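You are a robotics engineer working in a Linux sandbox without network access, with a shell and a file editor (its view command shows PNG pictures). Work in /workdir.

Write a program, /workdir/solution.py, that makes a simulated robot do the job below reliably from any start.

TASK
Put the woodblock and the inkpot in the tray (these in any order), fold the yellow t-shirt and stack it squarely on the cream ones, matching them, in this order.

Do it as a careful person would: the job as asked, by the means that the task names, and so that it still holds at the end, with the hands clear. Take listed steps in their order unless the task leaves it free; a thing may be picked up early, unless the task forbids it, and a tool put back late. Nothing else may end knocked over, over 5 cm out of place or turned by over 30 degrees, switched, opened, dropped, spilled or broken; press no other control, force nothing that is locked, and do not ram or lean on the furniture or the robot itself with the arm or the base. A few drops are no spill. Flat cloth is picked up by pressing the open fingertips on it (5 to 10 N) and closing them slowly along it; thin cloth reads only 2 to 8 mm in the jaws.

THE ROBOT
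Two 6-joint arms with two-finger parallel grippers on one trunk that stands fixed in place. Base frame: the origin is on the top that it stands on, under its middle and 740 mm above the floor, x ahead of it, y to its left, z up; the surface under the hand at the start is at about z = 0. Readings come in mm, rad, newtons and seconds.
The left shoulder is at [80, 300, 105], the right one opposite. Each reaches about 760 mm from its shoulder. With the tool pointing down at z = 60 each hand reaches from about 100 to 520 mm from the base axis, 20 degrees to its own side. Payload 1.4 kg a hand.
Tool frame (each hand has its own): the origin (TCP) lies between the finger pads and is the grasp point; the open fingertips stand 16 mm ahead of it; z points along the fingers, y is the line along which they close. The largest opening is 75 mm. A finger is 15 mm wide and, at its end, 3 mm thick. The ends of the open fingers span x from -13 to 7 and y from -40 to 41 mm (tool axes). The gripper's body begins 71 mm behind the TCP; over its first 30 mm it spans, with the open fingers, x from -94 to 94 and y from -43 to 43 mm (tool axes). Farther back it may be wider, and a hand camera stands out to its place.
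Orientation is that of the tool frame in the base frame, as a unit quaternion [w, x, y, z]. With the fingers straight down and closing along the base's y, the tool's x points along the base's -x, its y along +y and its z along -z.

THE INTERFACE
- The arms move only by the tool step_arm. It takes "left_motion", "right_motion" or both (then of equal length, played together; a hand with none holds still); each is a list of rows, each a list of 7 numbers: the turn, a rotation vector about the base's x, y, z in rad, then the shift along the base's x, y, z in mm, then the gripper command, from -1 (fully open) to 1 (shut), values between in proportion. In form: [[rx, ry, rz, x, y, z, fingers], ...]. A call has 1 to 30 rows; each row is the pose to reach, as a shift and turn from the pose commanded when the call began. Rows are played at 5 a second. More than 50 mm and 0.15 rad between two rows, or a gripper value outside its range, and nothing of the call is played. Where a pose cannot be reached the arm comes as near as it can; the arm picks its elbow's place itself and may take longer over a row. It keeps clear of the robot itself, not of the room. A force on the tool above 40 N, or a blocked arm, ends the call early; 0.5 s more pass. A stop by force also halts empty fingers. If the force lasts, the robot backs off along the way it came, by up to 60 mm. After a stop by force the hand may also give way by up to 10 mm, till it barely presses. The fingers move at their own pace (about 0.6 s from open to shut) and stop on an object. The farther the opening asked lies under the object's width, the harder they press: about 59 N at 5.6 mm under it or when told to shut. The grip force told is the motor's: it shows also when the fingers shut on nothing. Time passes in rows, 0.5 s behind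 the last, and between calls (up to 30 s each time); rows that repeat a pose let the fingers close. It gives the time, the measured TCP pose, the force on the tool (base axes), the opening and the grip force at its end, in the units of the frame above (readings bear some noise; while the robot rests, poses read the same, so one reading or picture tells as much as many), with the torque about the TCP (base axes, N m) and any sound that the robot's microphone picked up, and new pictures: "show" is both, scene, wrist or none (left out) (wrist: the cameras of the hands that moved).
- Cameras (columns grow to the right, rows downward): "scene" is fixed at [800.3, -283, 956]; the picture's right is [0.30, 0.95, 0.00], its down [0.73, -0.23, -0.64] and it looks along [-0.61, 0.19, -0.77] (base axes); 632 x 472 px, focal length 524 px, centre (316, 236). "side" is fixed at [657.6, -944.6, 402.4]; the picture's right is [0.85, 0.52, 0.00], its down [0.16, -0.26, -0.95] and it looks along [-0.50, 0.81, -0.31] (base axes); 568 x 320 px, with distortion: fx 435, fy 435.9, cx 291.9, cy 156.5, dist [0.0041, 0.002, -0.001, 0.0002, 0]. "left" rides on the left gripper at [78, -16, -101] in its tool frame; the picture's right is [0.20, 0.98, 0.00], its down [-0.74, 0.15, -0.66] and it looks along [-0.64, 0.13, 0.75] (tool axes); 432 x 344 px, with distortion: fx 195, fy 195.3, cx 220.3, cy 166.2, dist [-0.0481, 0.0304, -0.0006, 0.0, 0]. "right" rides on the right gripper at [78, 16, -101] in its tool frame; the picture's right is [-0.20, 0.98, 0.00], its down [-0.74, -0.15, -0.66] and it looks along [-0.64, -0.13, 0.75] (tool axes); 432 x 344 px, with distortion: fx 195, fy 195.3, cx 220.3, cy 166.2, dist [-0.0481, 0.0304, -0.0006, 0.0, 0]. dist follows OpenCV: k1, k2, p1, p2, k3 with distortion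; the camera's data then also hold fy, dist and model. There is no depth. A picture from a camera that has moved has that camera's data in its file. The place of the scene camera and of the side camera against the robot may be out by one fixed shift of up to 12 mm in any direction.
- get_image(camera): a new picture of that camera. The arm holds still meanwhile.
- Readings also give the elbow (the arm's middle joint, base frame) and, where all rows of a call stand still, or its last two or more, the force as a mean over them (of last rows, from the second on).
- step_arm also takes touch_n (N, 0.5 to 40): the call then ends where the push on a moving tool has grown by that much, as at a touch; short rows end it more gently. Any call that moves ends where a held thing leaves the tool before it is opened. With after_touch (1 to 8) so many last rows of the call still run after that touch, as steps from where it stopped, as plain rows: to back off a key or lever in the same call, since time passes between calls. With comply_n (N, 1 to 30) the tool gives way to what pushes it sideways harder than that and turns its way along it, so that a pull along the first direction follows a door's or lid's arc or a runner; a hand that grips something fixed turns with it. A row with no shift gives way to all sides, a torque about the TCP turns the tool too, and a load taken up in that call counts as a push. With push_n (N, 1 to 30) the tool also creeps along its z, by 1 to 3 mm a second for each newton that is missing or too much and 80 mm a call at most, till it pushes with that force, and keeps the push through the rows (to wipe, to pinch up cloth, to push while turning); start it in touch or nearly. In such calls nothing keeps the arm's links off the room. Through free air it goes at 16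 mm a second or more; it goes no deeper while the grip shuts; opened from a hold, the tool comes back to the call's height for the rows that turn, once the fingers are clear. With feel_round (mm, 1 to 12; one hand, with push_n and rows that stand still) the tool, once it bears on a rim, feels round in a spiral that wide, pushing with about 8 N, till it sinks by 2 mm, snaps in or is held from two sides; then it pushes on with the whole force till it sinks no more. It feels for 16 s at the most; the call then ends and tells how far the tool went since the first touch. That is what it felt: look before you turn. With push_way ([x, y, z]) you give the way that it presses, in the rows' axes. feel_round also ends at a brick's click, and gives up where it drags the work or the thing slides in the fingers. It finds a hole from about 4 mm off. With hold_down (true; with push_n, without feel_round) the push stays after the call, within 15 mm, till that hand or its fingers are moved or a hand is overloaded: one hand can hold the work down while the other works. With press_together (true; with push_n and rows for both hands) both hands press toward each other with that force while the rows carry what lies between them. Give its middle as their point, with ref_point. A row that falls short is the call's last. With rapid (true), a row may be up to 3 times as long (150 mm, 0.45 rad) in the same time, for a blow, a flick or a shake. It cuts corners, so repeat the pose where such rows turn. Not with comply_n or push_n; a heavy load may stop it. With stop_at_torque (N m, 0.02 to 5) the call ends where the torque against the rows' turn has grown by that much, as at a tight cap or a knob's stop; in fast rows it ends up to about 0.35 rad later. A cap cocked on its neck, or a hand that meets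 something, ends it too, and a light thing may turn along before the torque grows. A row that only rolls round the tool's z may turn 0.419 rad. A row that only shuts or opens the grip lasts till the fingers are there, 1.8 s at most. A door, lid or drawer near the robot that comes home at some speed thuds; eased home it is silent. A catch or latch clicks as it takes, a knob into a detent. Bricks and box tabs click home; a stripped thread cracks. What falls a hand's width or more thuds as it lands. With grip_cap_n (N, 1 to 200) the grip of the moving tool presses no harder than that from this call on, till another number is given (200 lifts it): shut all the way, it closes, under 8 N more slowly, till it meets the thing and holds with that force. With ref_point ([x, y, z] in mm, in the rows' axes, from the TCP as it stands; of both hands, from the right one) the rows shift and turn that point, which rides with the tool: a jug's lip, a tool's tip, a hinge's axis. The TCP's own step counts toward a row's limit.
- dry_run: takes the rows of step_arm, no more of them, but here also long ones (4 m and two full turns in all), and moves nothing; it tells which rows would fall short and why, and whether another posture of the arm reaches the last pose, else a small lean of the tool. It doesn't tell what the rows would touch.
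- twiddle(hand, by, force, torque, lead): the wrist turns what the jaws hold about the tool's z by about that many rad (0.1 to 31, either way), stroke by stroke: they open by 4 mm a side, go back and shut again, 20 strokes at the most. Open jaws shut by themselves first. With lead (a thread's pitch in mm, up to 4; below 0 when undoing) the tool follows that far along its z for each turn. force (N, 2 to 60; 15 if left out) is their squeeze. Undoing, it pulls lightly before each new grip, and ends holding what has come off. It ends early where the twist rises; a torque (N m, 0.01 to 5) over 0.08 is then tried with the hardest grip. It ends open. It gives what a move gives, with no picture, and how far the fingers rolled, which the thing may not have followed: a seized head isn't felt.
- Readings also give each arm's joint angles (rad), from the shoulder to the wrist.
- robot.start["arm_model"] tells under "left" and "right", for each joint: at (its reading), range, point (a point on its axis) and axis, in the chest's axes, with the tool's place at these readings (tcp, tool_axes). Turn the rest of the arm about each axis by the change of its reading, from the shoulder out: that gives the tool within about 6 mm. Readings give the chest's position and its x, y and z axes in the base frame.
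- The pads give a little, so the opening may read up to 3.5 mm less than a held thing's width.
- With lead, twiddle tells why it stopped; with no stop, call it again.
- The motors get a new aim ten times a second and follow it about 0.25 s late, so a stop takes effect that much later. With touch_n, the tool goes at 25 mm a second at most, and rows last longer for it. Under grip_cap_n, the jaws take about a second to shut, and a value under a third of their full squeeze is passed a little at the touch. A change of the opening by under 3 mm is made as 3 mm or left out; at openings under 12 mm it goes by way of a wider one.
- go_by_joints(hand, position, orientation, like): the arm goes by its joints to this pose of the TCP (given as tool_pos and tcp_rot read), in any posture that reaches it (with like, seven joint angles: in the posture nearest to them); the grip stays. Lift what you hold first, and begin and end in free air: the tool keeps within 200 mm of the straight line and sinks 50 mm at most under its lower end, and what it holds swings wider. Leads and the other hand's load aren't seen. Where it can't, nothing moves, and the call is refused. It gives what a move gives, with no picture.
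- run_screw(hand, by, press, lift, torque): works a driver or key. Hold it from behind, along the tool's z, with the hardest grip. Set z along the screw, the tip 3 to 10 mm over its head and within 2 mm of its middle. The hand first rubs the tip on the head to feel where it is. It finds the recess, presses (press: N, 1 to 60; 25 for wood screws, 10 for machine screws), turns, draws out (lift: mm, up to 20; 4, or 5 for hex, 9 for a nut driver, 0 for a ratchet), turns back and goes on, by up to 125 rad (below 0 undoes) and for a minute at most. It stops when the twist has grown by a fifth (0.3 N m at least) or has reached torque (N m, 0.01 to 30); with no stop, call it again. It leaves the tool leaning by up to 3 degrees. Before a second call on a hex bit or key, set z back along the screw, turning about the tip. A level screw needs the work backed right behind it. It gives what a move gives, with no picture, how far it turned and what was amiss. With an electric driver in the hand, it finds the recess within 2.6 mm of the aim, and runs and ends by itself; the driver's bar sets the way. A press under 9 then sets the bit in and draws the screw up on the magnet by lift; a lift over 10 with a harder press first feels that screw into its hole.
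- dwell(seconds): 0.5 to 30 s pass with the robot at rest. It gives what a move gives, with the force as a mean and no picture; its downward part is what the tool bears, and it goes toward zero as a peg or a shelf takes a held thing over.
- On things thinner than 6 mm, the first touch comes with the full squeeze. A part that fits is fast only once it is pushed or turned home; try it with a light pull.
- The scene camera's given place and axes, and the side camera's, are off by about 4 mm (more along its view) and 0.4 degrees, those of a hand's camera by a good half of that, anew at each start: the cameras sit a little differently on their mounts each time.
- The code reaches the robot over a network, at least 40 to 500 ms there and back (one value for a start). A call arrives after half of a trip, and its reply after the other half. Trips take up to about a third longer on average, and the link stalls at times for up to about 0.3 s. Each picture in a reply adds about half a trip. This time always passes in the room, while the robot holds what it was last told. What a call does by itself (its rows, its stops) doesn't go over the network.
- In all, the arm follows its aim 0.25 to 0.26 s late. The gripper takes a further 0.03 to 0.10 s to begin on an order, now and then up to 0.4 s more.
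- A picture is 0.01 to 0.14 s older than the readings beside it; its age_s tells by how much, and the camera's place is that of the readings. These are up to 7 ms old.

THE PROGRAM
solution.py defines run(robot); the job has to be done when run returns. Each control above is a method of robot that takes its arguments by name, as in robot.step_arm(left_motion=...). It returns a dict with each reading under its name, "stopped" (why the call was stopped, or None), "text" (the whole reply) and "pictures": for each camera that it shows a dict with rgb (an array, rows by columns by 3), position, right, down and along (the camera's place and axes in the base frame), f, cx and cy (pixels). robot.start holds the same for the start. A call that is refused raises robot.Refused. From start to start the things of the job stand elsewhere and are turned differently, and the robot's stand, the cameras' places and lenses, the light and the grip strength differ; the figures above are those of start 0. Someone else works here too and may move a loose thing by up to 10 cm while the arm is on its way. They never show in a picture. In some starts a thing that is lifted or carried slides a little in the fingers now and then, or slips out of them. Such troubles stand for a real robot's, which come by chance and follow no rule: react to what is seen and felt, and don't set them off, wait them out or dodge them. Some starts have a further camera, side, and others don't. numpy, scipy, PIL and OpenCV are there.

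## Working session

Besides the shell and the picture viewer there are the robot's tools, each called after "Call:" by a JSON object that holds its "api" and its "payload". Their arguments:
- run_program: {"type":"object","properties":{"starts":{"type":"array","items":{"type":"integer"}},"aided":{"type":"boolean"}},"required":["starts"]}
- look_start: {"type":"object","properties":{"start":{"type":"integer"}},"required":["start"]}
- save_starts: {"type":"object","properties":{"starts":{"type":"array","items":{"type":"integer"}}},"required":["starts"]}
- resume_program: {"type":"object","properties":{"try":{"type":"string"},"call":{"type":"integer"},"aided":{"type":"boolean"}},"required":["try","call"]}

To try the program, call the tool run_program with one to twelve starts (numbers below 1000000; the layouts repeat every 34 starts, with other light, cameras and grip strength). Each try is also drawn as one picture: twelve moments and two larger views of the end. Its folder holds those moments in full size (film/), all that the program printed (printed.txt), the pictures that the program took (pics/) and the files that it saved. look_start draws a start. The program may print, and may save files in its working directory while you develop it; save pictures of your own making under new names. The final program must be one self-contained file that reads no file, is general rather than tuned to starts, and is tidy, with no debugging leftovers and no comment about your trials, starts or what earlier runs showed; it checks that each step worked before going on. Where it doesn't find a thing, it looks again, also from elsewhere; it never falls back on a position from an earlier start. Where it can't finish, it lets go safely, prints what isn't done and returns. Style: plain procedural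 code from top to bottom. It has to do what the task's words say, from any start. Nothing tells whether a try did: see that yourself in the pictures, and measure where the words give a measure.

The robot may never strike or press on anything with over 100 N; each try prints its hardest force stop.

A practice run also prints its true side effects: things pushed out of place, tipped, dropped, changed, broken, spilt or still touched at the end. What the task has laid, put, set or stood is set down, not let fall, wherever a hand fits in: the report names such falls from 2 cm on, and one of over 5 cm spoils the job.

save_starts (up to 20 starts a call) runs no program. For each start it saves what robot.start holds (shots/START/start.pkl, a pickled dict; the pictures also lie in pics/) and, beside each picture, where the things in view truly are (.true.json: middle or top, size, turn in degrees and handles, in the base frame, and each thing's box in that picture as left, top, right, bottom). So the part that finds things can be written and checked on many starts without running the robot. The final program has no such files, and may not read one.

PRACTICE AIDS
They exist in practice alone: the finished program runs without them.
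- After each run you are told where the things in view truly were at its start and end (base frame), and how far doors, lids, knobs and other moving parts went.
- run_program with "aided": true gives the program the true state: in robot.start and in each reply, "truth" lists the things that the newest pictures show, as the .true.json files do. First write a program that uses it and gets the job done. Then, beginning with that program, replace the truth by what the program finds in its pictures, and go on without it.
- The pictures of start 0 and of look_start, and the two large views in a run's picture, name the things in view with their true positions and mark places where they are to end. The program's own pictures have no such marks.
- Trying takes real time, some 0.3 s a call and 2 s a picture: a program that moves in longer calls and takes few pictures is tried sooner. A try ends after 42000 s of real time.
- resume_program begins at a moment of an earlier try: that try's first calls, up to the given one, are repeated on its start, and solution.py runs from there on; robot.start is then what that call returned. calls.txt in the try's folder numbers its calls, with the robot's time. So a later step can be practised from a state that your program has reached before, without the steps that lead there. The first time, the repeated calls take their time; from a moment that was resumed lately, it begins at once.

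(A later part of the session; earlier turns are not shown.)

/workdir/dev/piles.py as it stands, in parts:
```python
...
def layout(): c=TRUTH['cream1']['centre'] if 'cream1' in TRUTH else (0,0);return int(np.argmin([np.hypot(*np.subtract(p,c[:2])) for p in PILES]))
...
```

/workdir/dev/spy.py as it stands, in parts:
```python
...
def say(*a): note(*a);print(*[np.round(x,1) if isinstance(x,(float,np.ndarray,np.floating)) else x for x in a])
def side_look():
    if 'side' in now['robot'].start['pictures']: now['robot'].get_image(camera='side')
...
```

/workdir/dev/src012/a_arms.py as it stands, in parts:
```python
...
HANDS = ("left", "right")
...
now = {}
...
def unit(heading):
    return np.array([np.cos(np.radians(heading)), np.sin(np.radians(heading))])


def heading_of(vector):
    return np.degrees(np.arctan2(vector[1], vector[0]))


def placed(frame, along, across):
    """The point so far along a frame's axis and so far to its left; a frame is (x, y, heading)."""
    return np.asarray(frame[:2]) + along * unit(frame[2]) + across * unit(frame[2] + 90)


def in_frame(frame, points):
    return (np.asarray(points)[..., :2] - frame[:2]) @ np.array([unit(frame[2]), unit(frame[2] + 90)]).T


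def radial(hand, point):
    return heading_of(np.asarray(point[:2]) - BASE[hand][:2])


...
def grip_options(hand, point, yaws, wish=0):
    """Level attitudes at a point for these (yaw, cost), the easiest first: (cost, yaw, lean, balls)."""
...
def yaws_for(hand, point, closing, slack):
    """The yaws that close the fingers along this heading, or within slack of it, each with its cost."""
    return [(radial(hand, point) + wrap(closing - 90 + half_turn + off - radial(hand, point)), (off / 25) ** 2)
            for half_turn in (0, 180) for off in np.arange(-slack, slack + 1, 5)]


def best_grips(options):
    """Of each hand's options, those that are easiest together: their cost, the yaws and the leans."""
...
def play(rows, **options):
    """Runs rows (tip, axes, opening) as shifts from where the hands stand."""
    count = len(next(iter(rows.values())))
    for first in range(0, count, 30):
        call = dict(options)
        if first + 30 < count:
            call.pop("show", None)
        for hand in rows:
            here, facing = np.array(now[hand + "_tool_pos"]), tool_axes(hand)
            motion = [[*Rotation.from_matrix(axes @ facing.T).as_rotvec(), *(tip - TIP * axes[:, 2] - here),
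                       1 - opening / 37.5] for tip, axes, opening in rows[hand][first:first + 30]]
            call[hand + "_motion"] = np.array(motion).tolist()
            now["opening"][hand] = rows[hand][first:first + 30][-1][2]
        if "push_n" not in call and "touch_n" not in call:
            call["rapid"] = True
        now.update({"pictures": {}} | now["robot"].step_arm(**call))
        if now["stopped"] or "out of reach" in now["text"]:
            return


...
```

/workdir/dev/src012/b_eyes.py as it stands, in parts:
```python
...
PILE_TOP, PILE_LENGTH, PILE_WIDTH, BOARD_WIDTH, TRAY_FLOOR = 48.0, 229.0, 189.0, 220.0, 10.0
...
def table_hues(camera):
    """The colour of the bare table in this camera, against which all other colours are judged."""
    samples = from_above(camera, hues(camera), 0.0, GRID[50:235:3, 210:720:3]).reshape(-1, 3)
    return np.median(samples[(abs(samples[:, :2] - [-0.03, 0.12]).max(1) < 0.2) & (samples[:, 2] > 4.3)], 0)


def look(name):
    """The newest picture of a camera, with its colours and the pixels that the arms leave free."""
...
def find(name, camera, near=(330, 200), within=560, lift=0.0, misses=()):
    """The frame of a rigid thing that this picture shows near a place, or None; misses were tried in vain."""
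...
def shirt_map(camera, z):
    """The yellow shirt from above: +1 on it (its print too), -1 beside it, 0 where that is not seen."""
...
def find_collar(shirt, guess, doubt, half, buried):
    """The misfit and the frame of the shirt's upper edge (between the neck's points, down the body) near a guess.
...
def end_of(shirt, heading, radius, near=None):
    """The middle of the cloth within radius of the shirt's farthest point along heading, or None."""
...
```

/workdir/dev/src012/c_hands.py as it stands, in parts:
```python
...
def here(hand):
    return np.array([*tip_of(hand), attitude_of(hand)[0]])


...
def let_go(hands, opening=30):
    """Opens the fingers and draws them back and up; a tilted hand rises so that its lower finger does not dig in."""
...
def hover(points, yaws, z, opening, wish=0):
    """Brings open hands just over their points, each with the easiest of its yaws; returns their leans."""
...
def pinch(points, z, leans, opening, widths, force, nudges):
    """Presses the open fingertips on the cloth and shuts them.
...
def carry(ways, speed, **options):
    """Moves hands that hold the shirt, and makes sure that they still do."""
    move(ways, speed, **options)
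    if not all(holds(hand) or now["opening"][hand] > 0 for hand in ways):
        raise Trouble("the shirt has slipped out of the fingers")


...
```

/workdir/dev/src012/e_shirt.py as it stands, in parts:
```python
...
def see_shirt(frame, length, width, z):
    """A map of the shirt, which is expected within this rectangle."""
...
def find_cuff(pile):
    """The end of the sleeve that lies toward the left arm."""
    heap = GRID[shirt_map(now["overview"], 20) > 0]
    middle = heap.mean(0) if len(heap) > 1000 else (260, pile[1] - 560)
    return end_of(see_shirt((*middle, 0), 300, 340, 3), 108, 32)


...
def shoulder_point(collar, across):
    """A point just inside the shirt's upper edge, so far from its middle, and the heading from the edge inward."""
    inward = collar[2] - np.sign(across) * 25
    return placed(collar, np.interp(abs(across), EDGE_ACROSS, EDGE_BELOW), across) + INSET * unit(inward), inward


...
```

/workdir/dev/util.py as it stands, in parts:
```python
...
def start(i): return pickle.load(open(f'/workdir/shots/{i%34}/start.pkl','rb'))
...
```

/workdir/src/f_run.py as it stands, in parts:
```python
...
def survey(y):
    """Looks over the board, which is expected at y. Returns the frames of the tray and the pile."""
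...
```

View /workdir/pics/m.png

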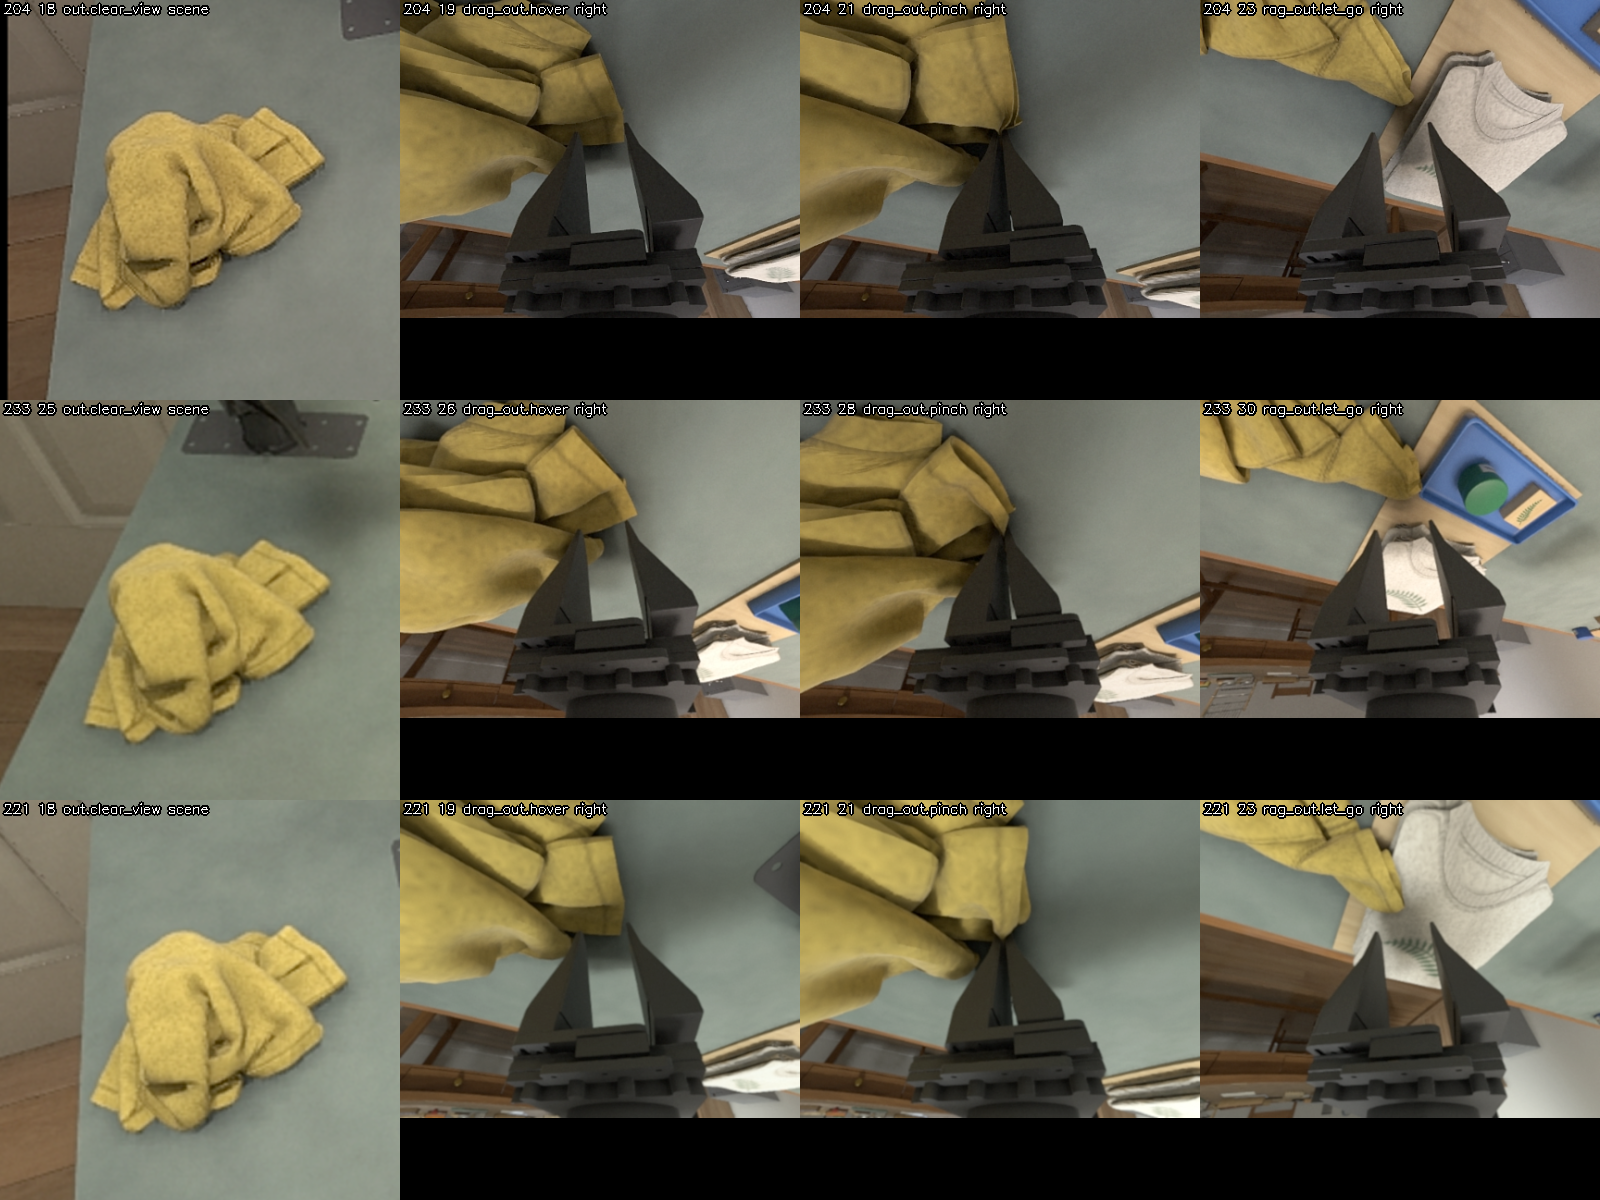

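```bash
cd /workdir
cat > dev/p13.py <<'E'


VARIANT={0:1,2:1,3:2,4:2,5:2,6:3,7:3,12:4,14:4,15:5,16:5,17:5}
def goal_of(cuff,pile):
    outward = max(270 - cuff[0], 0)
    goal = np.array([320 + outward / 4, max(min(placed(pile, -63, -155)[1], max(cuff[1] + 310, -60)), cuff[1] + 240, -80)])
    return outward,goal
def take(hand,point,heading,yaw,opening=34,radius=32,wish=0):
    leans = hover({hand: point}, {hand: [(yaw, 0)]}, 0, opening, wish)
    closer = end_of(shirt_map(look(hand), 3), heading, radius, point)
    point = point if closer is None else closer
    pinch({hand: point}, 0, leans, opening, (1.5, 9), 8, {hand: [-8 * unit(heading)] * 2})
    return point
def drag(cuff,goal,outward,pile,yaws=None,top=134,back=(0,-40)):
    on_pile = in_frame(pile, goal)[1] > -150
    first = cuff + 60 * unit(95 if cuff[0] > 230 or cuff[1] > -300 else 50)
    second = (335 + 0.7 * outward, max(first[1] + 30, goal[1] - 150))
    end = (*goal, 16 + PILE_TOP * on_pile);y0=here('right')[3];y1=y0 if yaws is None else yaws
    leans = best_grips({"right": grip_options("right", end, [(y1, 0)])})[2]
    ym=min(y1,radial('right',first)+112)
    carry({"right": [(*cuff, top,y0), (*first, top,ym), (*second, 134,min(y1,radial('right',second)+112)), (*(goal + [outward / 5+back[0], back[1]]), 128,y1), end],
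           "left": [here("left"), here("left"), (290, max(goal[1] + 280, 220), 170, 0)]}, 250, leans=leans,show='scene')
    let_go(["right"], 40)
def main(robot):
    now.update(robot.start, robot=robot, scene=robot.start["pictures"]["scene"], opening=dict.fromkeys(HANDS, 75.0))
    now["table"] = {name: table_hues(robot.start["pictures"][name]) for name in ("scene", *HANDS)}
    now["scene shift"] = np.zeros(3)
    glimpse = find("tray", look("scene"))
    tray, pile = survey(60 if glimpse is None else glimpse[1])
    V=VARIANT[layout()];say('variant',V)
    F=find_cuff(pile);shirt=shirt_map(now['overview'],3);R=end_of(shirt,185,32,F+50*unit(220));say('corners',F,R)
    outward,goal=goal_of(F,pile);yaw=min(40, radial("right", F) + 105)
    if V==1:
        R=take('right',R,185,yaw);drag(R,goal+[40,0],outward,pile,back=(-60,-40))
    if V==2:
        R=take('right',R,185,yaw);e=F+75*unit(55)
        carry({'right':[(*R,50),(*(F+20*unit(130)),90),(*e,50),(*e,14)]},200,leans={'right':0},show='scene');let_go(['right'],40)
        F2=end_of(see_shirt((*F,0),200,200,3),165,32,F);say('F2',F2)
        F2=take('right',F2,165,yaw);drag(F2,goal,outward,pile)
    if V==3:
        h=heading_of(F-R);M=(F+R)/2
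        leans = hover({'right': M}, {'right': [(h-90, 0)]}, 0, 60, 25);sh=shirt_map(look('right'), 3)
        a,b=end_of(sh,h+50,32,F),end_of(sh,h+130,32,R);M=(a+b)/2+2*unit(h+90);say('M',a,b)
        pinch({'right': M}, 0, leans, 56, (1.5, 12), 8, {'right': [-8 * unit(h+90)] * 2})
        drag(M,goal,outward,pile,yaws=h+90,top=150)
    if V==4:
        F=take('right',F,108,yaw-25);drag(F,goal,outward,pile,yaws=radial('right',goal)+110,top=190)
    if V==5:
        F=take('right',F,108,yaw);g=np.array([goal[0],min(F[1]+240,placed(pile,-63,-155)[1])]);drag(F,g,outward,pile)
        R=end_of(see_shirt((*g,0),200,200,3),150,28,g+[-45,-25]);say('R2',R,g)
        R=take('right',R,150,40,radius=28);e=np.array([g[0]+75,goal[1]-10]);z=14+PILE_TOP*(in_frame(pile,e)[1]>-140)
        carry({'right':[(*R,50),(g[0]+10,g[1]-5,100),(*e,z+50),(*e,z)]},200,show='scene');let_go(['right'],40)
    place=np.array([*(goal - [120, 200]), -12])
    shirt = see_shirt((*placed(place, 70, 0), place[2]), 240, 460, 4);side_look()
    misfit, collar = find_collar(shirt, place, np.array([60, 60, 35]), 128, 12);say('collar',misfit,collar,place)
    p,inward=shoulder_point(collar,125)
    hover({'left':p},{'left':yaws_for('left',p,inward,25)},50,60)
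E
cat dev/build.sh; sed -i 's/1 - opening \/ 37.5\] for tip/np.clip(1 - opening \/ 37.5, -1, 1)] for tip/' src/a_arms.py; grep -n "37.5" src/a_arms.py; dev/build.sh dev/spy.py dev/piles.py dev/p13.py; cat dev/pair.sh; sed -n 1,200p dev/sim.py
```

```text
#!/bin/bash
# build.sh [extra parts]: solution.py = src + extras
cd /workdir; cat src/[a-f]_*.py "$@" > solution.py; wc -l solution.py
240:                       np.clip(1 - opening / 37.5, -1, 1)] for tip, axes, opening in rows[hand][first:first + 30]]
1190 solution.py
#!/bin/bash
# pair.sh "env a" "starts a" "env b" "starts b"
cd /workdir; export Q=1
(eval "$1 OUT=/tmp/o0.png python3 dev/sim.py $2" >/tmp/a.txt 2>&1 & eval "$3 OUT=/tmp/o1.png python3 dev/sim.py $4" >/tmp/b.txt 2>&1; wait); cat /tmp/a.txt /tmp/b.txt | grep -v "strain {}"
[ -z "$NOCLOTH" ] && python3 -c "
import cv2,numpy as np
cv2.imwrite('/workdir/pics/m.png',np.vstack([cv2.imread('/tmp/o%d.png'%k) for k in (0,1)]))"
true
"""stand-in robot: kinematics, lag, the local cloth and flat-shaded pictures"""
import sys,os,pickle,json,time,numpy as np,cv2
sys.path.insert(0,'/workdir/dev')
import util,kin,lab,cloth
from lab import HANDS as LH,A3,tick,boxtris,X,V,at
from kin import Rot,Rz
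HS=('left','right')
np.set_printoptions(precision=1,suppress=True,linewidth=200,legacy='1.25');COLS=int(os.environ.get('COLS',8))
CLOTH=not os.environ.get('NOCLOTH')
class Sim:
    class Refused(Exception): pass
    def __init__(s,i,g):
        s.g=g;s.s0=util.start(i);s.T=util.things(i);s.t=0;s.n=0;s.i=i;s.ims=[];s.dragged=False;s.held={};s.worst={}
        s.c={h:(np.array(s.s0[h+'_tool_pos']),Rot.from_quat(np.roll(s.s0[h+'_tcp_rot'],-1)).as_matrix(),75.) for h in HS}
        b=s.T['stock board'];p=s.T['cream1'];s.front=480 if b['centre'][0]<310 else 530 if b['centre'][0]<355 else 580
        cloth.material(*[(15,.5,.6),(13,.8,.4),(17,.4,.8)][int(os.environ.get('MAT',0))])
        lab.world(s.front,(*p['centre'][:2],p['yaw']-90));s.err=np.random.RandomState(i).randn(3)*[6,6,2]
        cloth.flat(np.array(s.T['yellow t-shirt']['centre'][:2])-[100,0],0);c=X[:,:2].mean(0);X[:,:2]=c+(X[:,:2]-c)*.5
        for h in LH.values(): h['at']=[]
        s.start=s.rep(['scene','left','right'])
    def balls(s,h): p,R,_=s.c[h];return s.g['arm_shape'](h,p+16*R[:,2],R)[1]
    def picture(s,name):
        c={k:v for k,v in s.s0['pictures'][name].items() if k!='rgb'};H,W=s.s0['pictures'][name]['rgb'].shape[:2]
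        if name in HS:
            p,R,_=s.c[name];p0=np.array(s.s0[name+'_tool_pos']);R0=Rot.from_quat(np.roll(s.s0[name+'_tcp_rot'],-1)).as_matrix();M=R@R0.T
            c.update(position=p+M@(c['position']-p0),**{k:M@c[k] for k in('right','down','along')})
        c['dist']=None;t=dict(c);t['position']=c['position']+(s.err if name=='scene' else 0)
        def project(A): d=A-t['position'];z=d@t['along'];return np.c_[util.proj(t,A),np.where(z>5,1/np.maximum(z,1),-1)]
        B=[]
        for n,col in(('stock board',(205,170,120)),('cream1',(235,230,215)),('cream0',(235,230,215)),('tray',(70,100,160)),('inkpot',(50,110,75)),('woodblock',(205,165,115))):
            x=s.T[n];B+=[boxtris(np.array(x['centre']),np.array([20.3,5.5,20]),a,col) for a in range(0,180,30)] if n=='inkpot' else [boxtris(np.array(x['centre']),np.array(x['size'])/2,x['yaw'],col)]
        im,m,z=cloth.draw(project,t['position'],W,H,(np.vstack([b[0] for b in B]),np.vstack([b[1] for b in B])))
        v,u=np.mgrid[:H,:W];ray=((u-t['cx'])/t['f'])[...,None]*t['right']+((v-t['cy'])/t.get('fy',t['f']))[...,None]*t['down']+t['along']
        P=t['position']+ray*(t['position'][2]/np.maximum(-ray[...,2],1e-3))[...,None];im[~m]=np.where((P[...,0]<s.front)[...,None],(132,142,126),(110,75,50))[~m]
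        for h in HS:
            if h==name: continue
            for b,r in zip(s.balls(h),s.g['RADII']):
                q=project(b[None])[0]
                if q[2]>0: im[((u-q[0])**2+(v-q[1])**2<(r*t['f']*q[2])**2)&(z<q[2])]=(55,55,58)
        c['rgb']=np.clip(im,0,255).astype(np.uint8);return c
    def rep(s,cams=(),text=''):
        r=dict(time_s=s.t,stopped=None,text=text,pictures={c:s.picture(c) for c in cams})
        for h,(p,R,w) in s.c.items():
            r[h+'_tool_pos']=list(p);r[h+'_tcp_rot']=list(np.roll(Rot.from_matrix(R).as_quat(),1));r[h+'_force']=[0,0,0];r[h+'_mean force']=[0,0,0]
            r[h+'_grip_width']=max(w,min(s.T[s.held[h][0]]['size'][:2])-2 if h in s.held else (4.2 if 'side' in str(s.g.get('TAG')) else 2.6) if LH[h[0]]['at'] or not(CLOTH and s.dragged) else 0)
        y=s.T['yellow t-shirt']
        if s.dragged:
            rect=cv2.boxPoints(cv2.minAreaRect(X[:,:2].astype(np.float32)))
            y=dict(name=y['name'],centre=X[:,:3].mean(0).tolist(),own_corners=[at(*a).round().tolist() for a in((440,-166),(440,166),(165,205),(165,-205))],neck=((at(0,60)+at(0,-60)+at(12,0))/3).tolist(),top_z=float(X[:,2].max()),corners=[[*map(float,q),0] for q in rect])
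        r['truth']=[x for n,x in s.T.items() if n!='yellow t-shirt']+[y]
        if 'scene' in cams or 'side' in cams: tg=s.g.get('TAG',[s.n])[0];hang=any(H['at'] for H in LH.values());lab.shot('',('x' if 'sides' in tg else 'y') if hang else 't',520);s.ims.append((tg,lab.IMS[-1] if 'scene' in cams and s.dragged else None))
        return r
    def get_image(s,camera): s.t+=.3;return s.rep([camera])
    def dry_run(s,**k): return s.rep()
    def grab(s,h,p,R,w):
        z0=p[2]+16*R[2,2];c0=p+16*R[:,2];H=LH[h[0]];J=[];ex=R[:,0]*[1,1,0];ex/=np.linalg.norm(ex);ey=R[:,1];up=A3(0,0,1)
        for x in(-6,5):
            for k in(-1,0,1):
                c=c0+x*ex+k*w/2*ey;hs=cloth.hits(c);n=len(hs)
                for j,(z,t,wt) in enumerate(hs):
                    cur=A3(c[0],c[1],z);m=n-1-j;q1=c0+x*ex+(k*(1.6+2.2*m)*ey+(1.5+2*m)*up if k else (w/2-1+2.2*m)*up);qp=c+(1.2+2.1*m)*up
                    a=[t,wt,R.T@(cur-p),cur];H['at'].append(a);J.append((a,a[2].copy(),R.T@(q1-p),R.T@(qp-p),k))
        return J
    def step_arm(s,left_motion=None,right_motion=None,rapid=False,push_n=None,show='none',**kw):
        s.n+=1;M={h:m for h,m in zip(HS,(left_motion,right_motion)) if m};n=len(left_motion or right_motion);text='';tag=s.g.get('TAG',[s.n])[0]
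        assert all(len(m)==n for m in M.values()) and 1<=n<=30 and not(rapid and push_n)
        seq={}
        for h,m in M.items():
            p0,R0,w0=s.c[h];seq[h]=[s.c[h]];k=3 if rapid else 1
            for row in m:
                p=p0+row[3:6];R=Rot.from_rotvec(row[:3]).as_matrix()@R0;lp,lR,_=seq[h][-1]
                assert np.linalg.norm(p-lp)<=50*k and Rot.from_matrix(R@lR.T).magnitude()<=.15*k and abs(row[6])<=1,(h,tag,np.linalg.norm(p-lp),Rot.from_matrix(R@lR.T).magnitude(),row[6])
                q,mg=kin.ik(h,p,R)
                if mg<0: s.worst[tag,h,'unreach']=min(s.worst.get((tag,h,'unreach'),0),round(mg,2))
                dq=np.abs(q-kin.ik(h,lp,lR)[0]).max()
                if dq>.62: s.worst[tag,h,'jump']=max(s.worst.get((tag,h,'jump'),0),round(dq,2))
                seq[h].append((p,R,37.5*(1-row[6])))
        for k in range(1,n+1):
            for h in M: s.c[h]=seq[h][k]
            d=s.g['gap'](s.balls('left'),s.g['RADII'],s.balls('right'),s.g['RADII'])
            if d<15: s.worst[tag,'gap']=min(s.worst.get((tag,'gap'),99),round(d))
        live=CLOTH and s.dragged
        for h in M:
            p,R,w=s.c[h];tip=p+16*R[:,2]
            if h in s.held:
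                nm,off,dy=s.held[h];s.T[nm]['centre']=(tip+R@off).tolist();s.T[nm]['yaw']=dy+np.degrees(np.arctan2(R[1,1],R[0,1]))
                if w>20: del s.held[h];s.T[nm]['centre'][2]=10+s.T[nm]['size'][2]/2
            elif w<1 and not push_n and seq[h][0][2]>20:
                for nm in('inkpot','woodblock'):
                    if np.linalg.norm(tip-s.T[nm]['centre'])<30: s.held[h]=(nm,R.T@(s.T[nm]['centre']-tip),s.T[nm]['yaw']-np.degrees(np.arctan2(R[1,1],R[0,1])))
        if push_n and 'left' in M and s.c['left'][2]>70:
            d=s.c['left'][0]-seq['left'][0][0];d[2]=0;d*=1-45/np.linalg.norm(d)
            for nm in('stock board','cream1','cream0','tray','inkpot','woodblock'): s.T[nm]['centre']=(s.T[nm]['centre']+d).tolist()
            p=s.T['cream1'];lab.world(s.front,(*p['centre'][:2],p['yaw']-90))
            if s.dragged: X[:,:3]+=d
        elif push_n:
            J=[]
            for h in M:
                p,R,w=s.c[h];p=p.copy();p[2]=-16*R[2,2]+(48 if s.g['in_frame'](np.array([*s.T['cream1']['centre'][:2],0]),p).__abs__().max()<112 and abs(p[1]-s.T['cream1']['centre'][1])<105 else 0);s.c[h]=(p,R,w);LH[h[0]].update(p=p,R=R)
                if live and w<1: J+=s.grab(h,p,R,seq[h][0][2])
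            for u in np.arange(1,7)/6*live:
                for a,q0,q1,qp,k in J: a[2][:]=q0+(qp-q0)*u
                if live: tick()
            for u in np.arange(1,25)/24*live:
                for a,q0,q1,qp,k in J: a[2][:]=qp+(q1-qp)*(u if k else np.sqrt(1-(1-u)**2))
                if live: tick()
        elif live and any(LH[h[0]]['at'] for h in HS):
            ts=np.clip((np.arange(1,6*n+16)[:,None]-np.arange(3,11))/6,0,n)
            for T in ts:
                for h in M:
                    p=np.mean([seq[h][min(int(t),n-1)][0]*(1-(t-min(int(t),n-1)))+seq[h][min(int(t),n-1)+1][0]*(t-min(int(t),n-1)) for t in T],0);t=T.mean();k=min(int(t),n-1)
                    R=Rot.from_rotvec(Rot.from_matrix(seq[h][k+1][1]@seq[h][k][1].T).as_rotvec()*(t-k)).as_matrix()@seq[h][k][1];LH[h[0]].update(p=p,R=R)
                    if seq[h][k][2]>15: LH[h[0]]['at']=[]
                tick()
        if not s.dragged and 'right' in M and seq['right'][0][2]<1 and s.c['right'][2]>15:
            s.dragged=True;tip=s.c['right'][0];f='/tmp/dragged.npy'
            if not os.path.exists(f):
                lab.world(2000,(-900,0,0));cloth.flat((0,0),0);lab.wait(.5);lab.pinch((400,120,0),(400,-120,0));lab.go((340,100,170),(340,-100,170));lab.go((200,90,130),(200,-90,130));lab.go((130,70,50),(130,-100,50));lab.go((190,60,50),(190,-100,50));lab.let();lab.wait(1);lab.save(f);p=s.T['cream1'];lab.world(s.front,(*p['centre'][:2],p['yaw']-90))
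            lab.load(f);X[:,:2]-=(at(0,56)+at(0,-56))[:2]/2;X[:,:3]=X[:,:3]@Rz(np.radians(-10)).T+[tip[0]-120,tip[1]-205,0]
        if 0:
            cloth.flat((0,0),0);X[:,0]=np.minimum(X[:,0],500-X[:,0]);X[:,:2]+=s.c['right'][0][:2]+[-50,135]
        elif not CLOTH and s.dragged and len(M)==2 and seq['right'][0][2]<1 and s.c['right'][2]>15:
            a,b=[s.c[h][0] for h in HS];ang=np.arctan2(*(a-b)[1::-1])-np.pi/2;cloth.flat((0,0),0);X[:,0]=np.minimum(X[:,0],460-X[:,0])-48;X[:,1]=np.clip(X[:,1],-190,190);X[:,:3]=X[:,:3]@Rz(ang).T+(a+b)/2*[1,1,0]+[0,0,50*(a[2]>50)]
        s.t+=n*.2+.8
        return s.rep({'both':['scene',*M],'scene':['scene'],'wrist':list(M),'none':[]}[show],text)
if __name__=='__main__':
    from mont import mont
    src=open('/workdir/solution.py').read();os.makedirs('/tmp/fk%d'%os.getpid(),exist_ok=True);os.chdir('/tmp/fk%d'%os.getpid());ims=[];labs=[]
    for i in map(int,sys.argv[1:]):
        g={};exec(compile(src,'solution.py','exec'),g);exec(os.environ.get('SET',''),g);f=Sim(i,g);t=time.time()
        if os.environ.get('Q'): g['print']=lambda *a,**k:print(*a) if str(a[0])[:4] in('TROU','Stop') else None
        g['run'](f);p=f.T['cream1']
        print('start',i,'time',round(f.t,1),'calls',f.n,'cpu',round(time.time()-t,1),f.worst,lab.fmt(lab.judge(p['centre'],p['yaw']-90)) if CLOTH and np.median(X[:,2])>45 and np.ptp(X[:,0])<400 and np.linalg.norm(X[:,:2].mean(0)-p['centre'][:2])<80 else '')
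        if os.environ.get('L'): [print(e['tag'],np.array(e['r'].get('left_tool_pos',0)).round(),np.array(e['r'].get('right_tool_pos',0)).round(),e['strain'] and {h:max(v) for h,v in e['strain'].items()},e.get('notes')) for e in g['LOG'] if any(t in e['tag'] for t in os.environ['L'].split())]
        if os.environ.get('N'): print(*[n for e in g['LOG'] for n in e.get('notes',[]) if n[0] in os.environ['N'].split()])
        print('   strain',{(e['tag'],h[0]):max(v) for e in g.get('LOG',[]) for h,v in (e['strain'] or {}).items() if max(v)>2.5})
        for tg,im in f.ims:
            if any(t in tg for t in os.environ.get('TAGS','.').split()) and im is not None: ims.append(im);labs.append('%d %s'%(i,tg[:22]))
        if CLOTH: lab.shot('end','t',330);ims.append(lab.IMS[-1]);labs.append('end');k=-len(ims)%COLS;ims+=[0*ims[-1]]*k;labs+=['']*k
    if CLOTH: mont(ims,os.environ.get('OUT','/workdir/pics/m.png'),COLS,int(os.environ.get('W',240)),labs)
    os.system('rm -rf /tmp/fk%d'%os.getpid())
```

```bash
cd /workdir; S='SET="find_collar=lambda s,g,d,h,b:(1,g);_e=end_of;end_of=lambda s,h,r,near=None:_e(s,h,r) if near is None else near+0."'; N="variant corners" NOCLOTH=1 dev/pair.sh "$S" "0 3 6 7" "$S" "12 14 15 17"
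```

```text
start 0 time 18.6 calls 9 cpu 2.7 {} 
('variant', 1) ('corners', array([ 338.4, -455.1]), array([ 300.1, -487.3]))
start 3 time 30.6 calls 15 cpu 3.9 {} 
('variant', 2) ('corners', array([ 433.1, -424.8]), array([ 394.8, -456.9]))
start 6 time 21.2 calls 9 cpu 3.0 {} 
('variant', 3) ('corners', array([ 267. , -508.3]), array([ 228.7, -540.5]))
start 7 time 20.8 calls 9 cpu 3.1 {} 
('variant', 3) ('corners', array([ 285.6, -421.1]), array([ 247.3, -453.2]))
start 12 time 20.8 calls 9 cpu 2.7 {} 
('variant', 4) ('corners', array([ 293.2, -438.1]), array([ 254.9, -470.2]))
start 14 time 20.8 calls 9 cpu 2.9 {} 
('variant', 4) ('corners', array([ 286.5, -435.6]), array([ 248.2, -467.8]))
start 15 time 30.2 calls 15 cpu 3.9 {} 
('variant', 5) ('corners', array([ 407.4, -398.7]), array([ 369.1, -430.9]))
start 17 time 30.0 calls 15 cpu 4.5 {} 
('variant', 5) ('corners', array([ 276.9, -486.1]), array([ 238.6, -518.3]))
```

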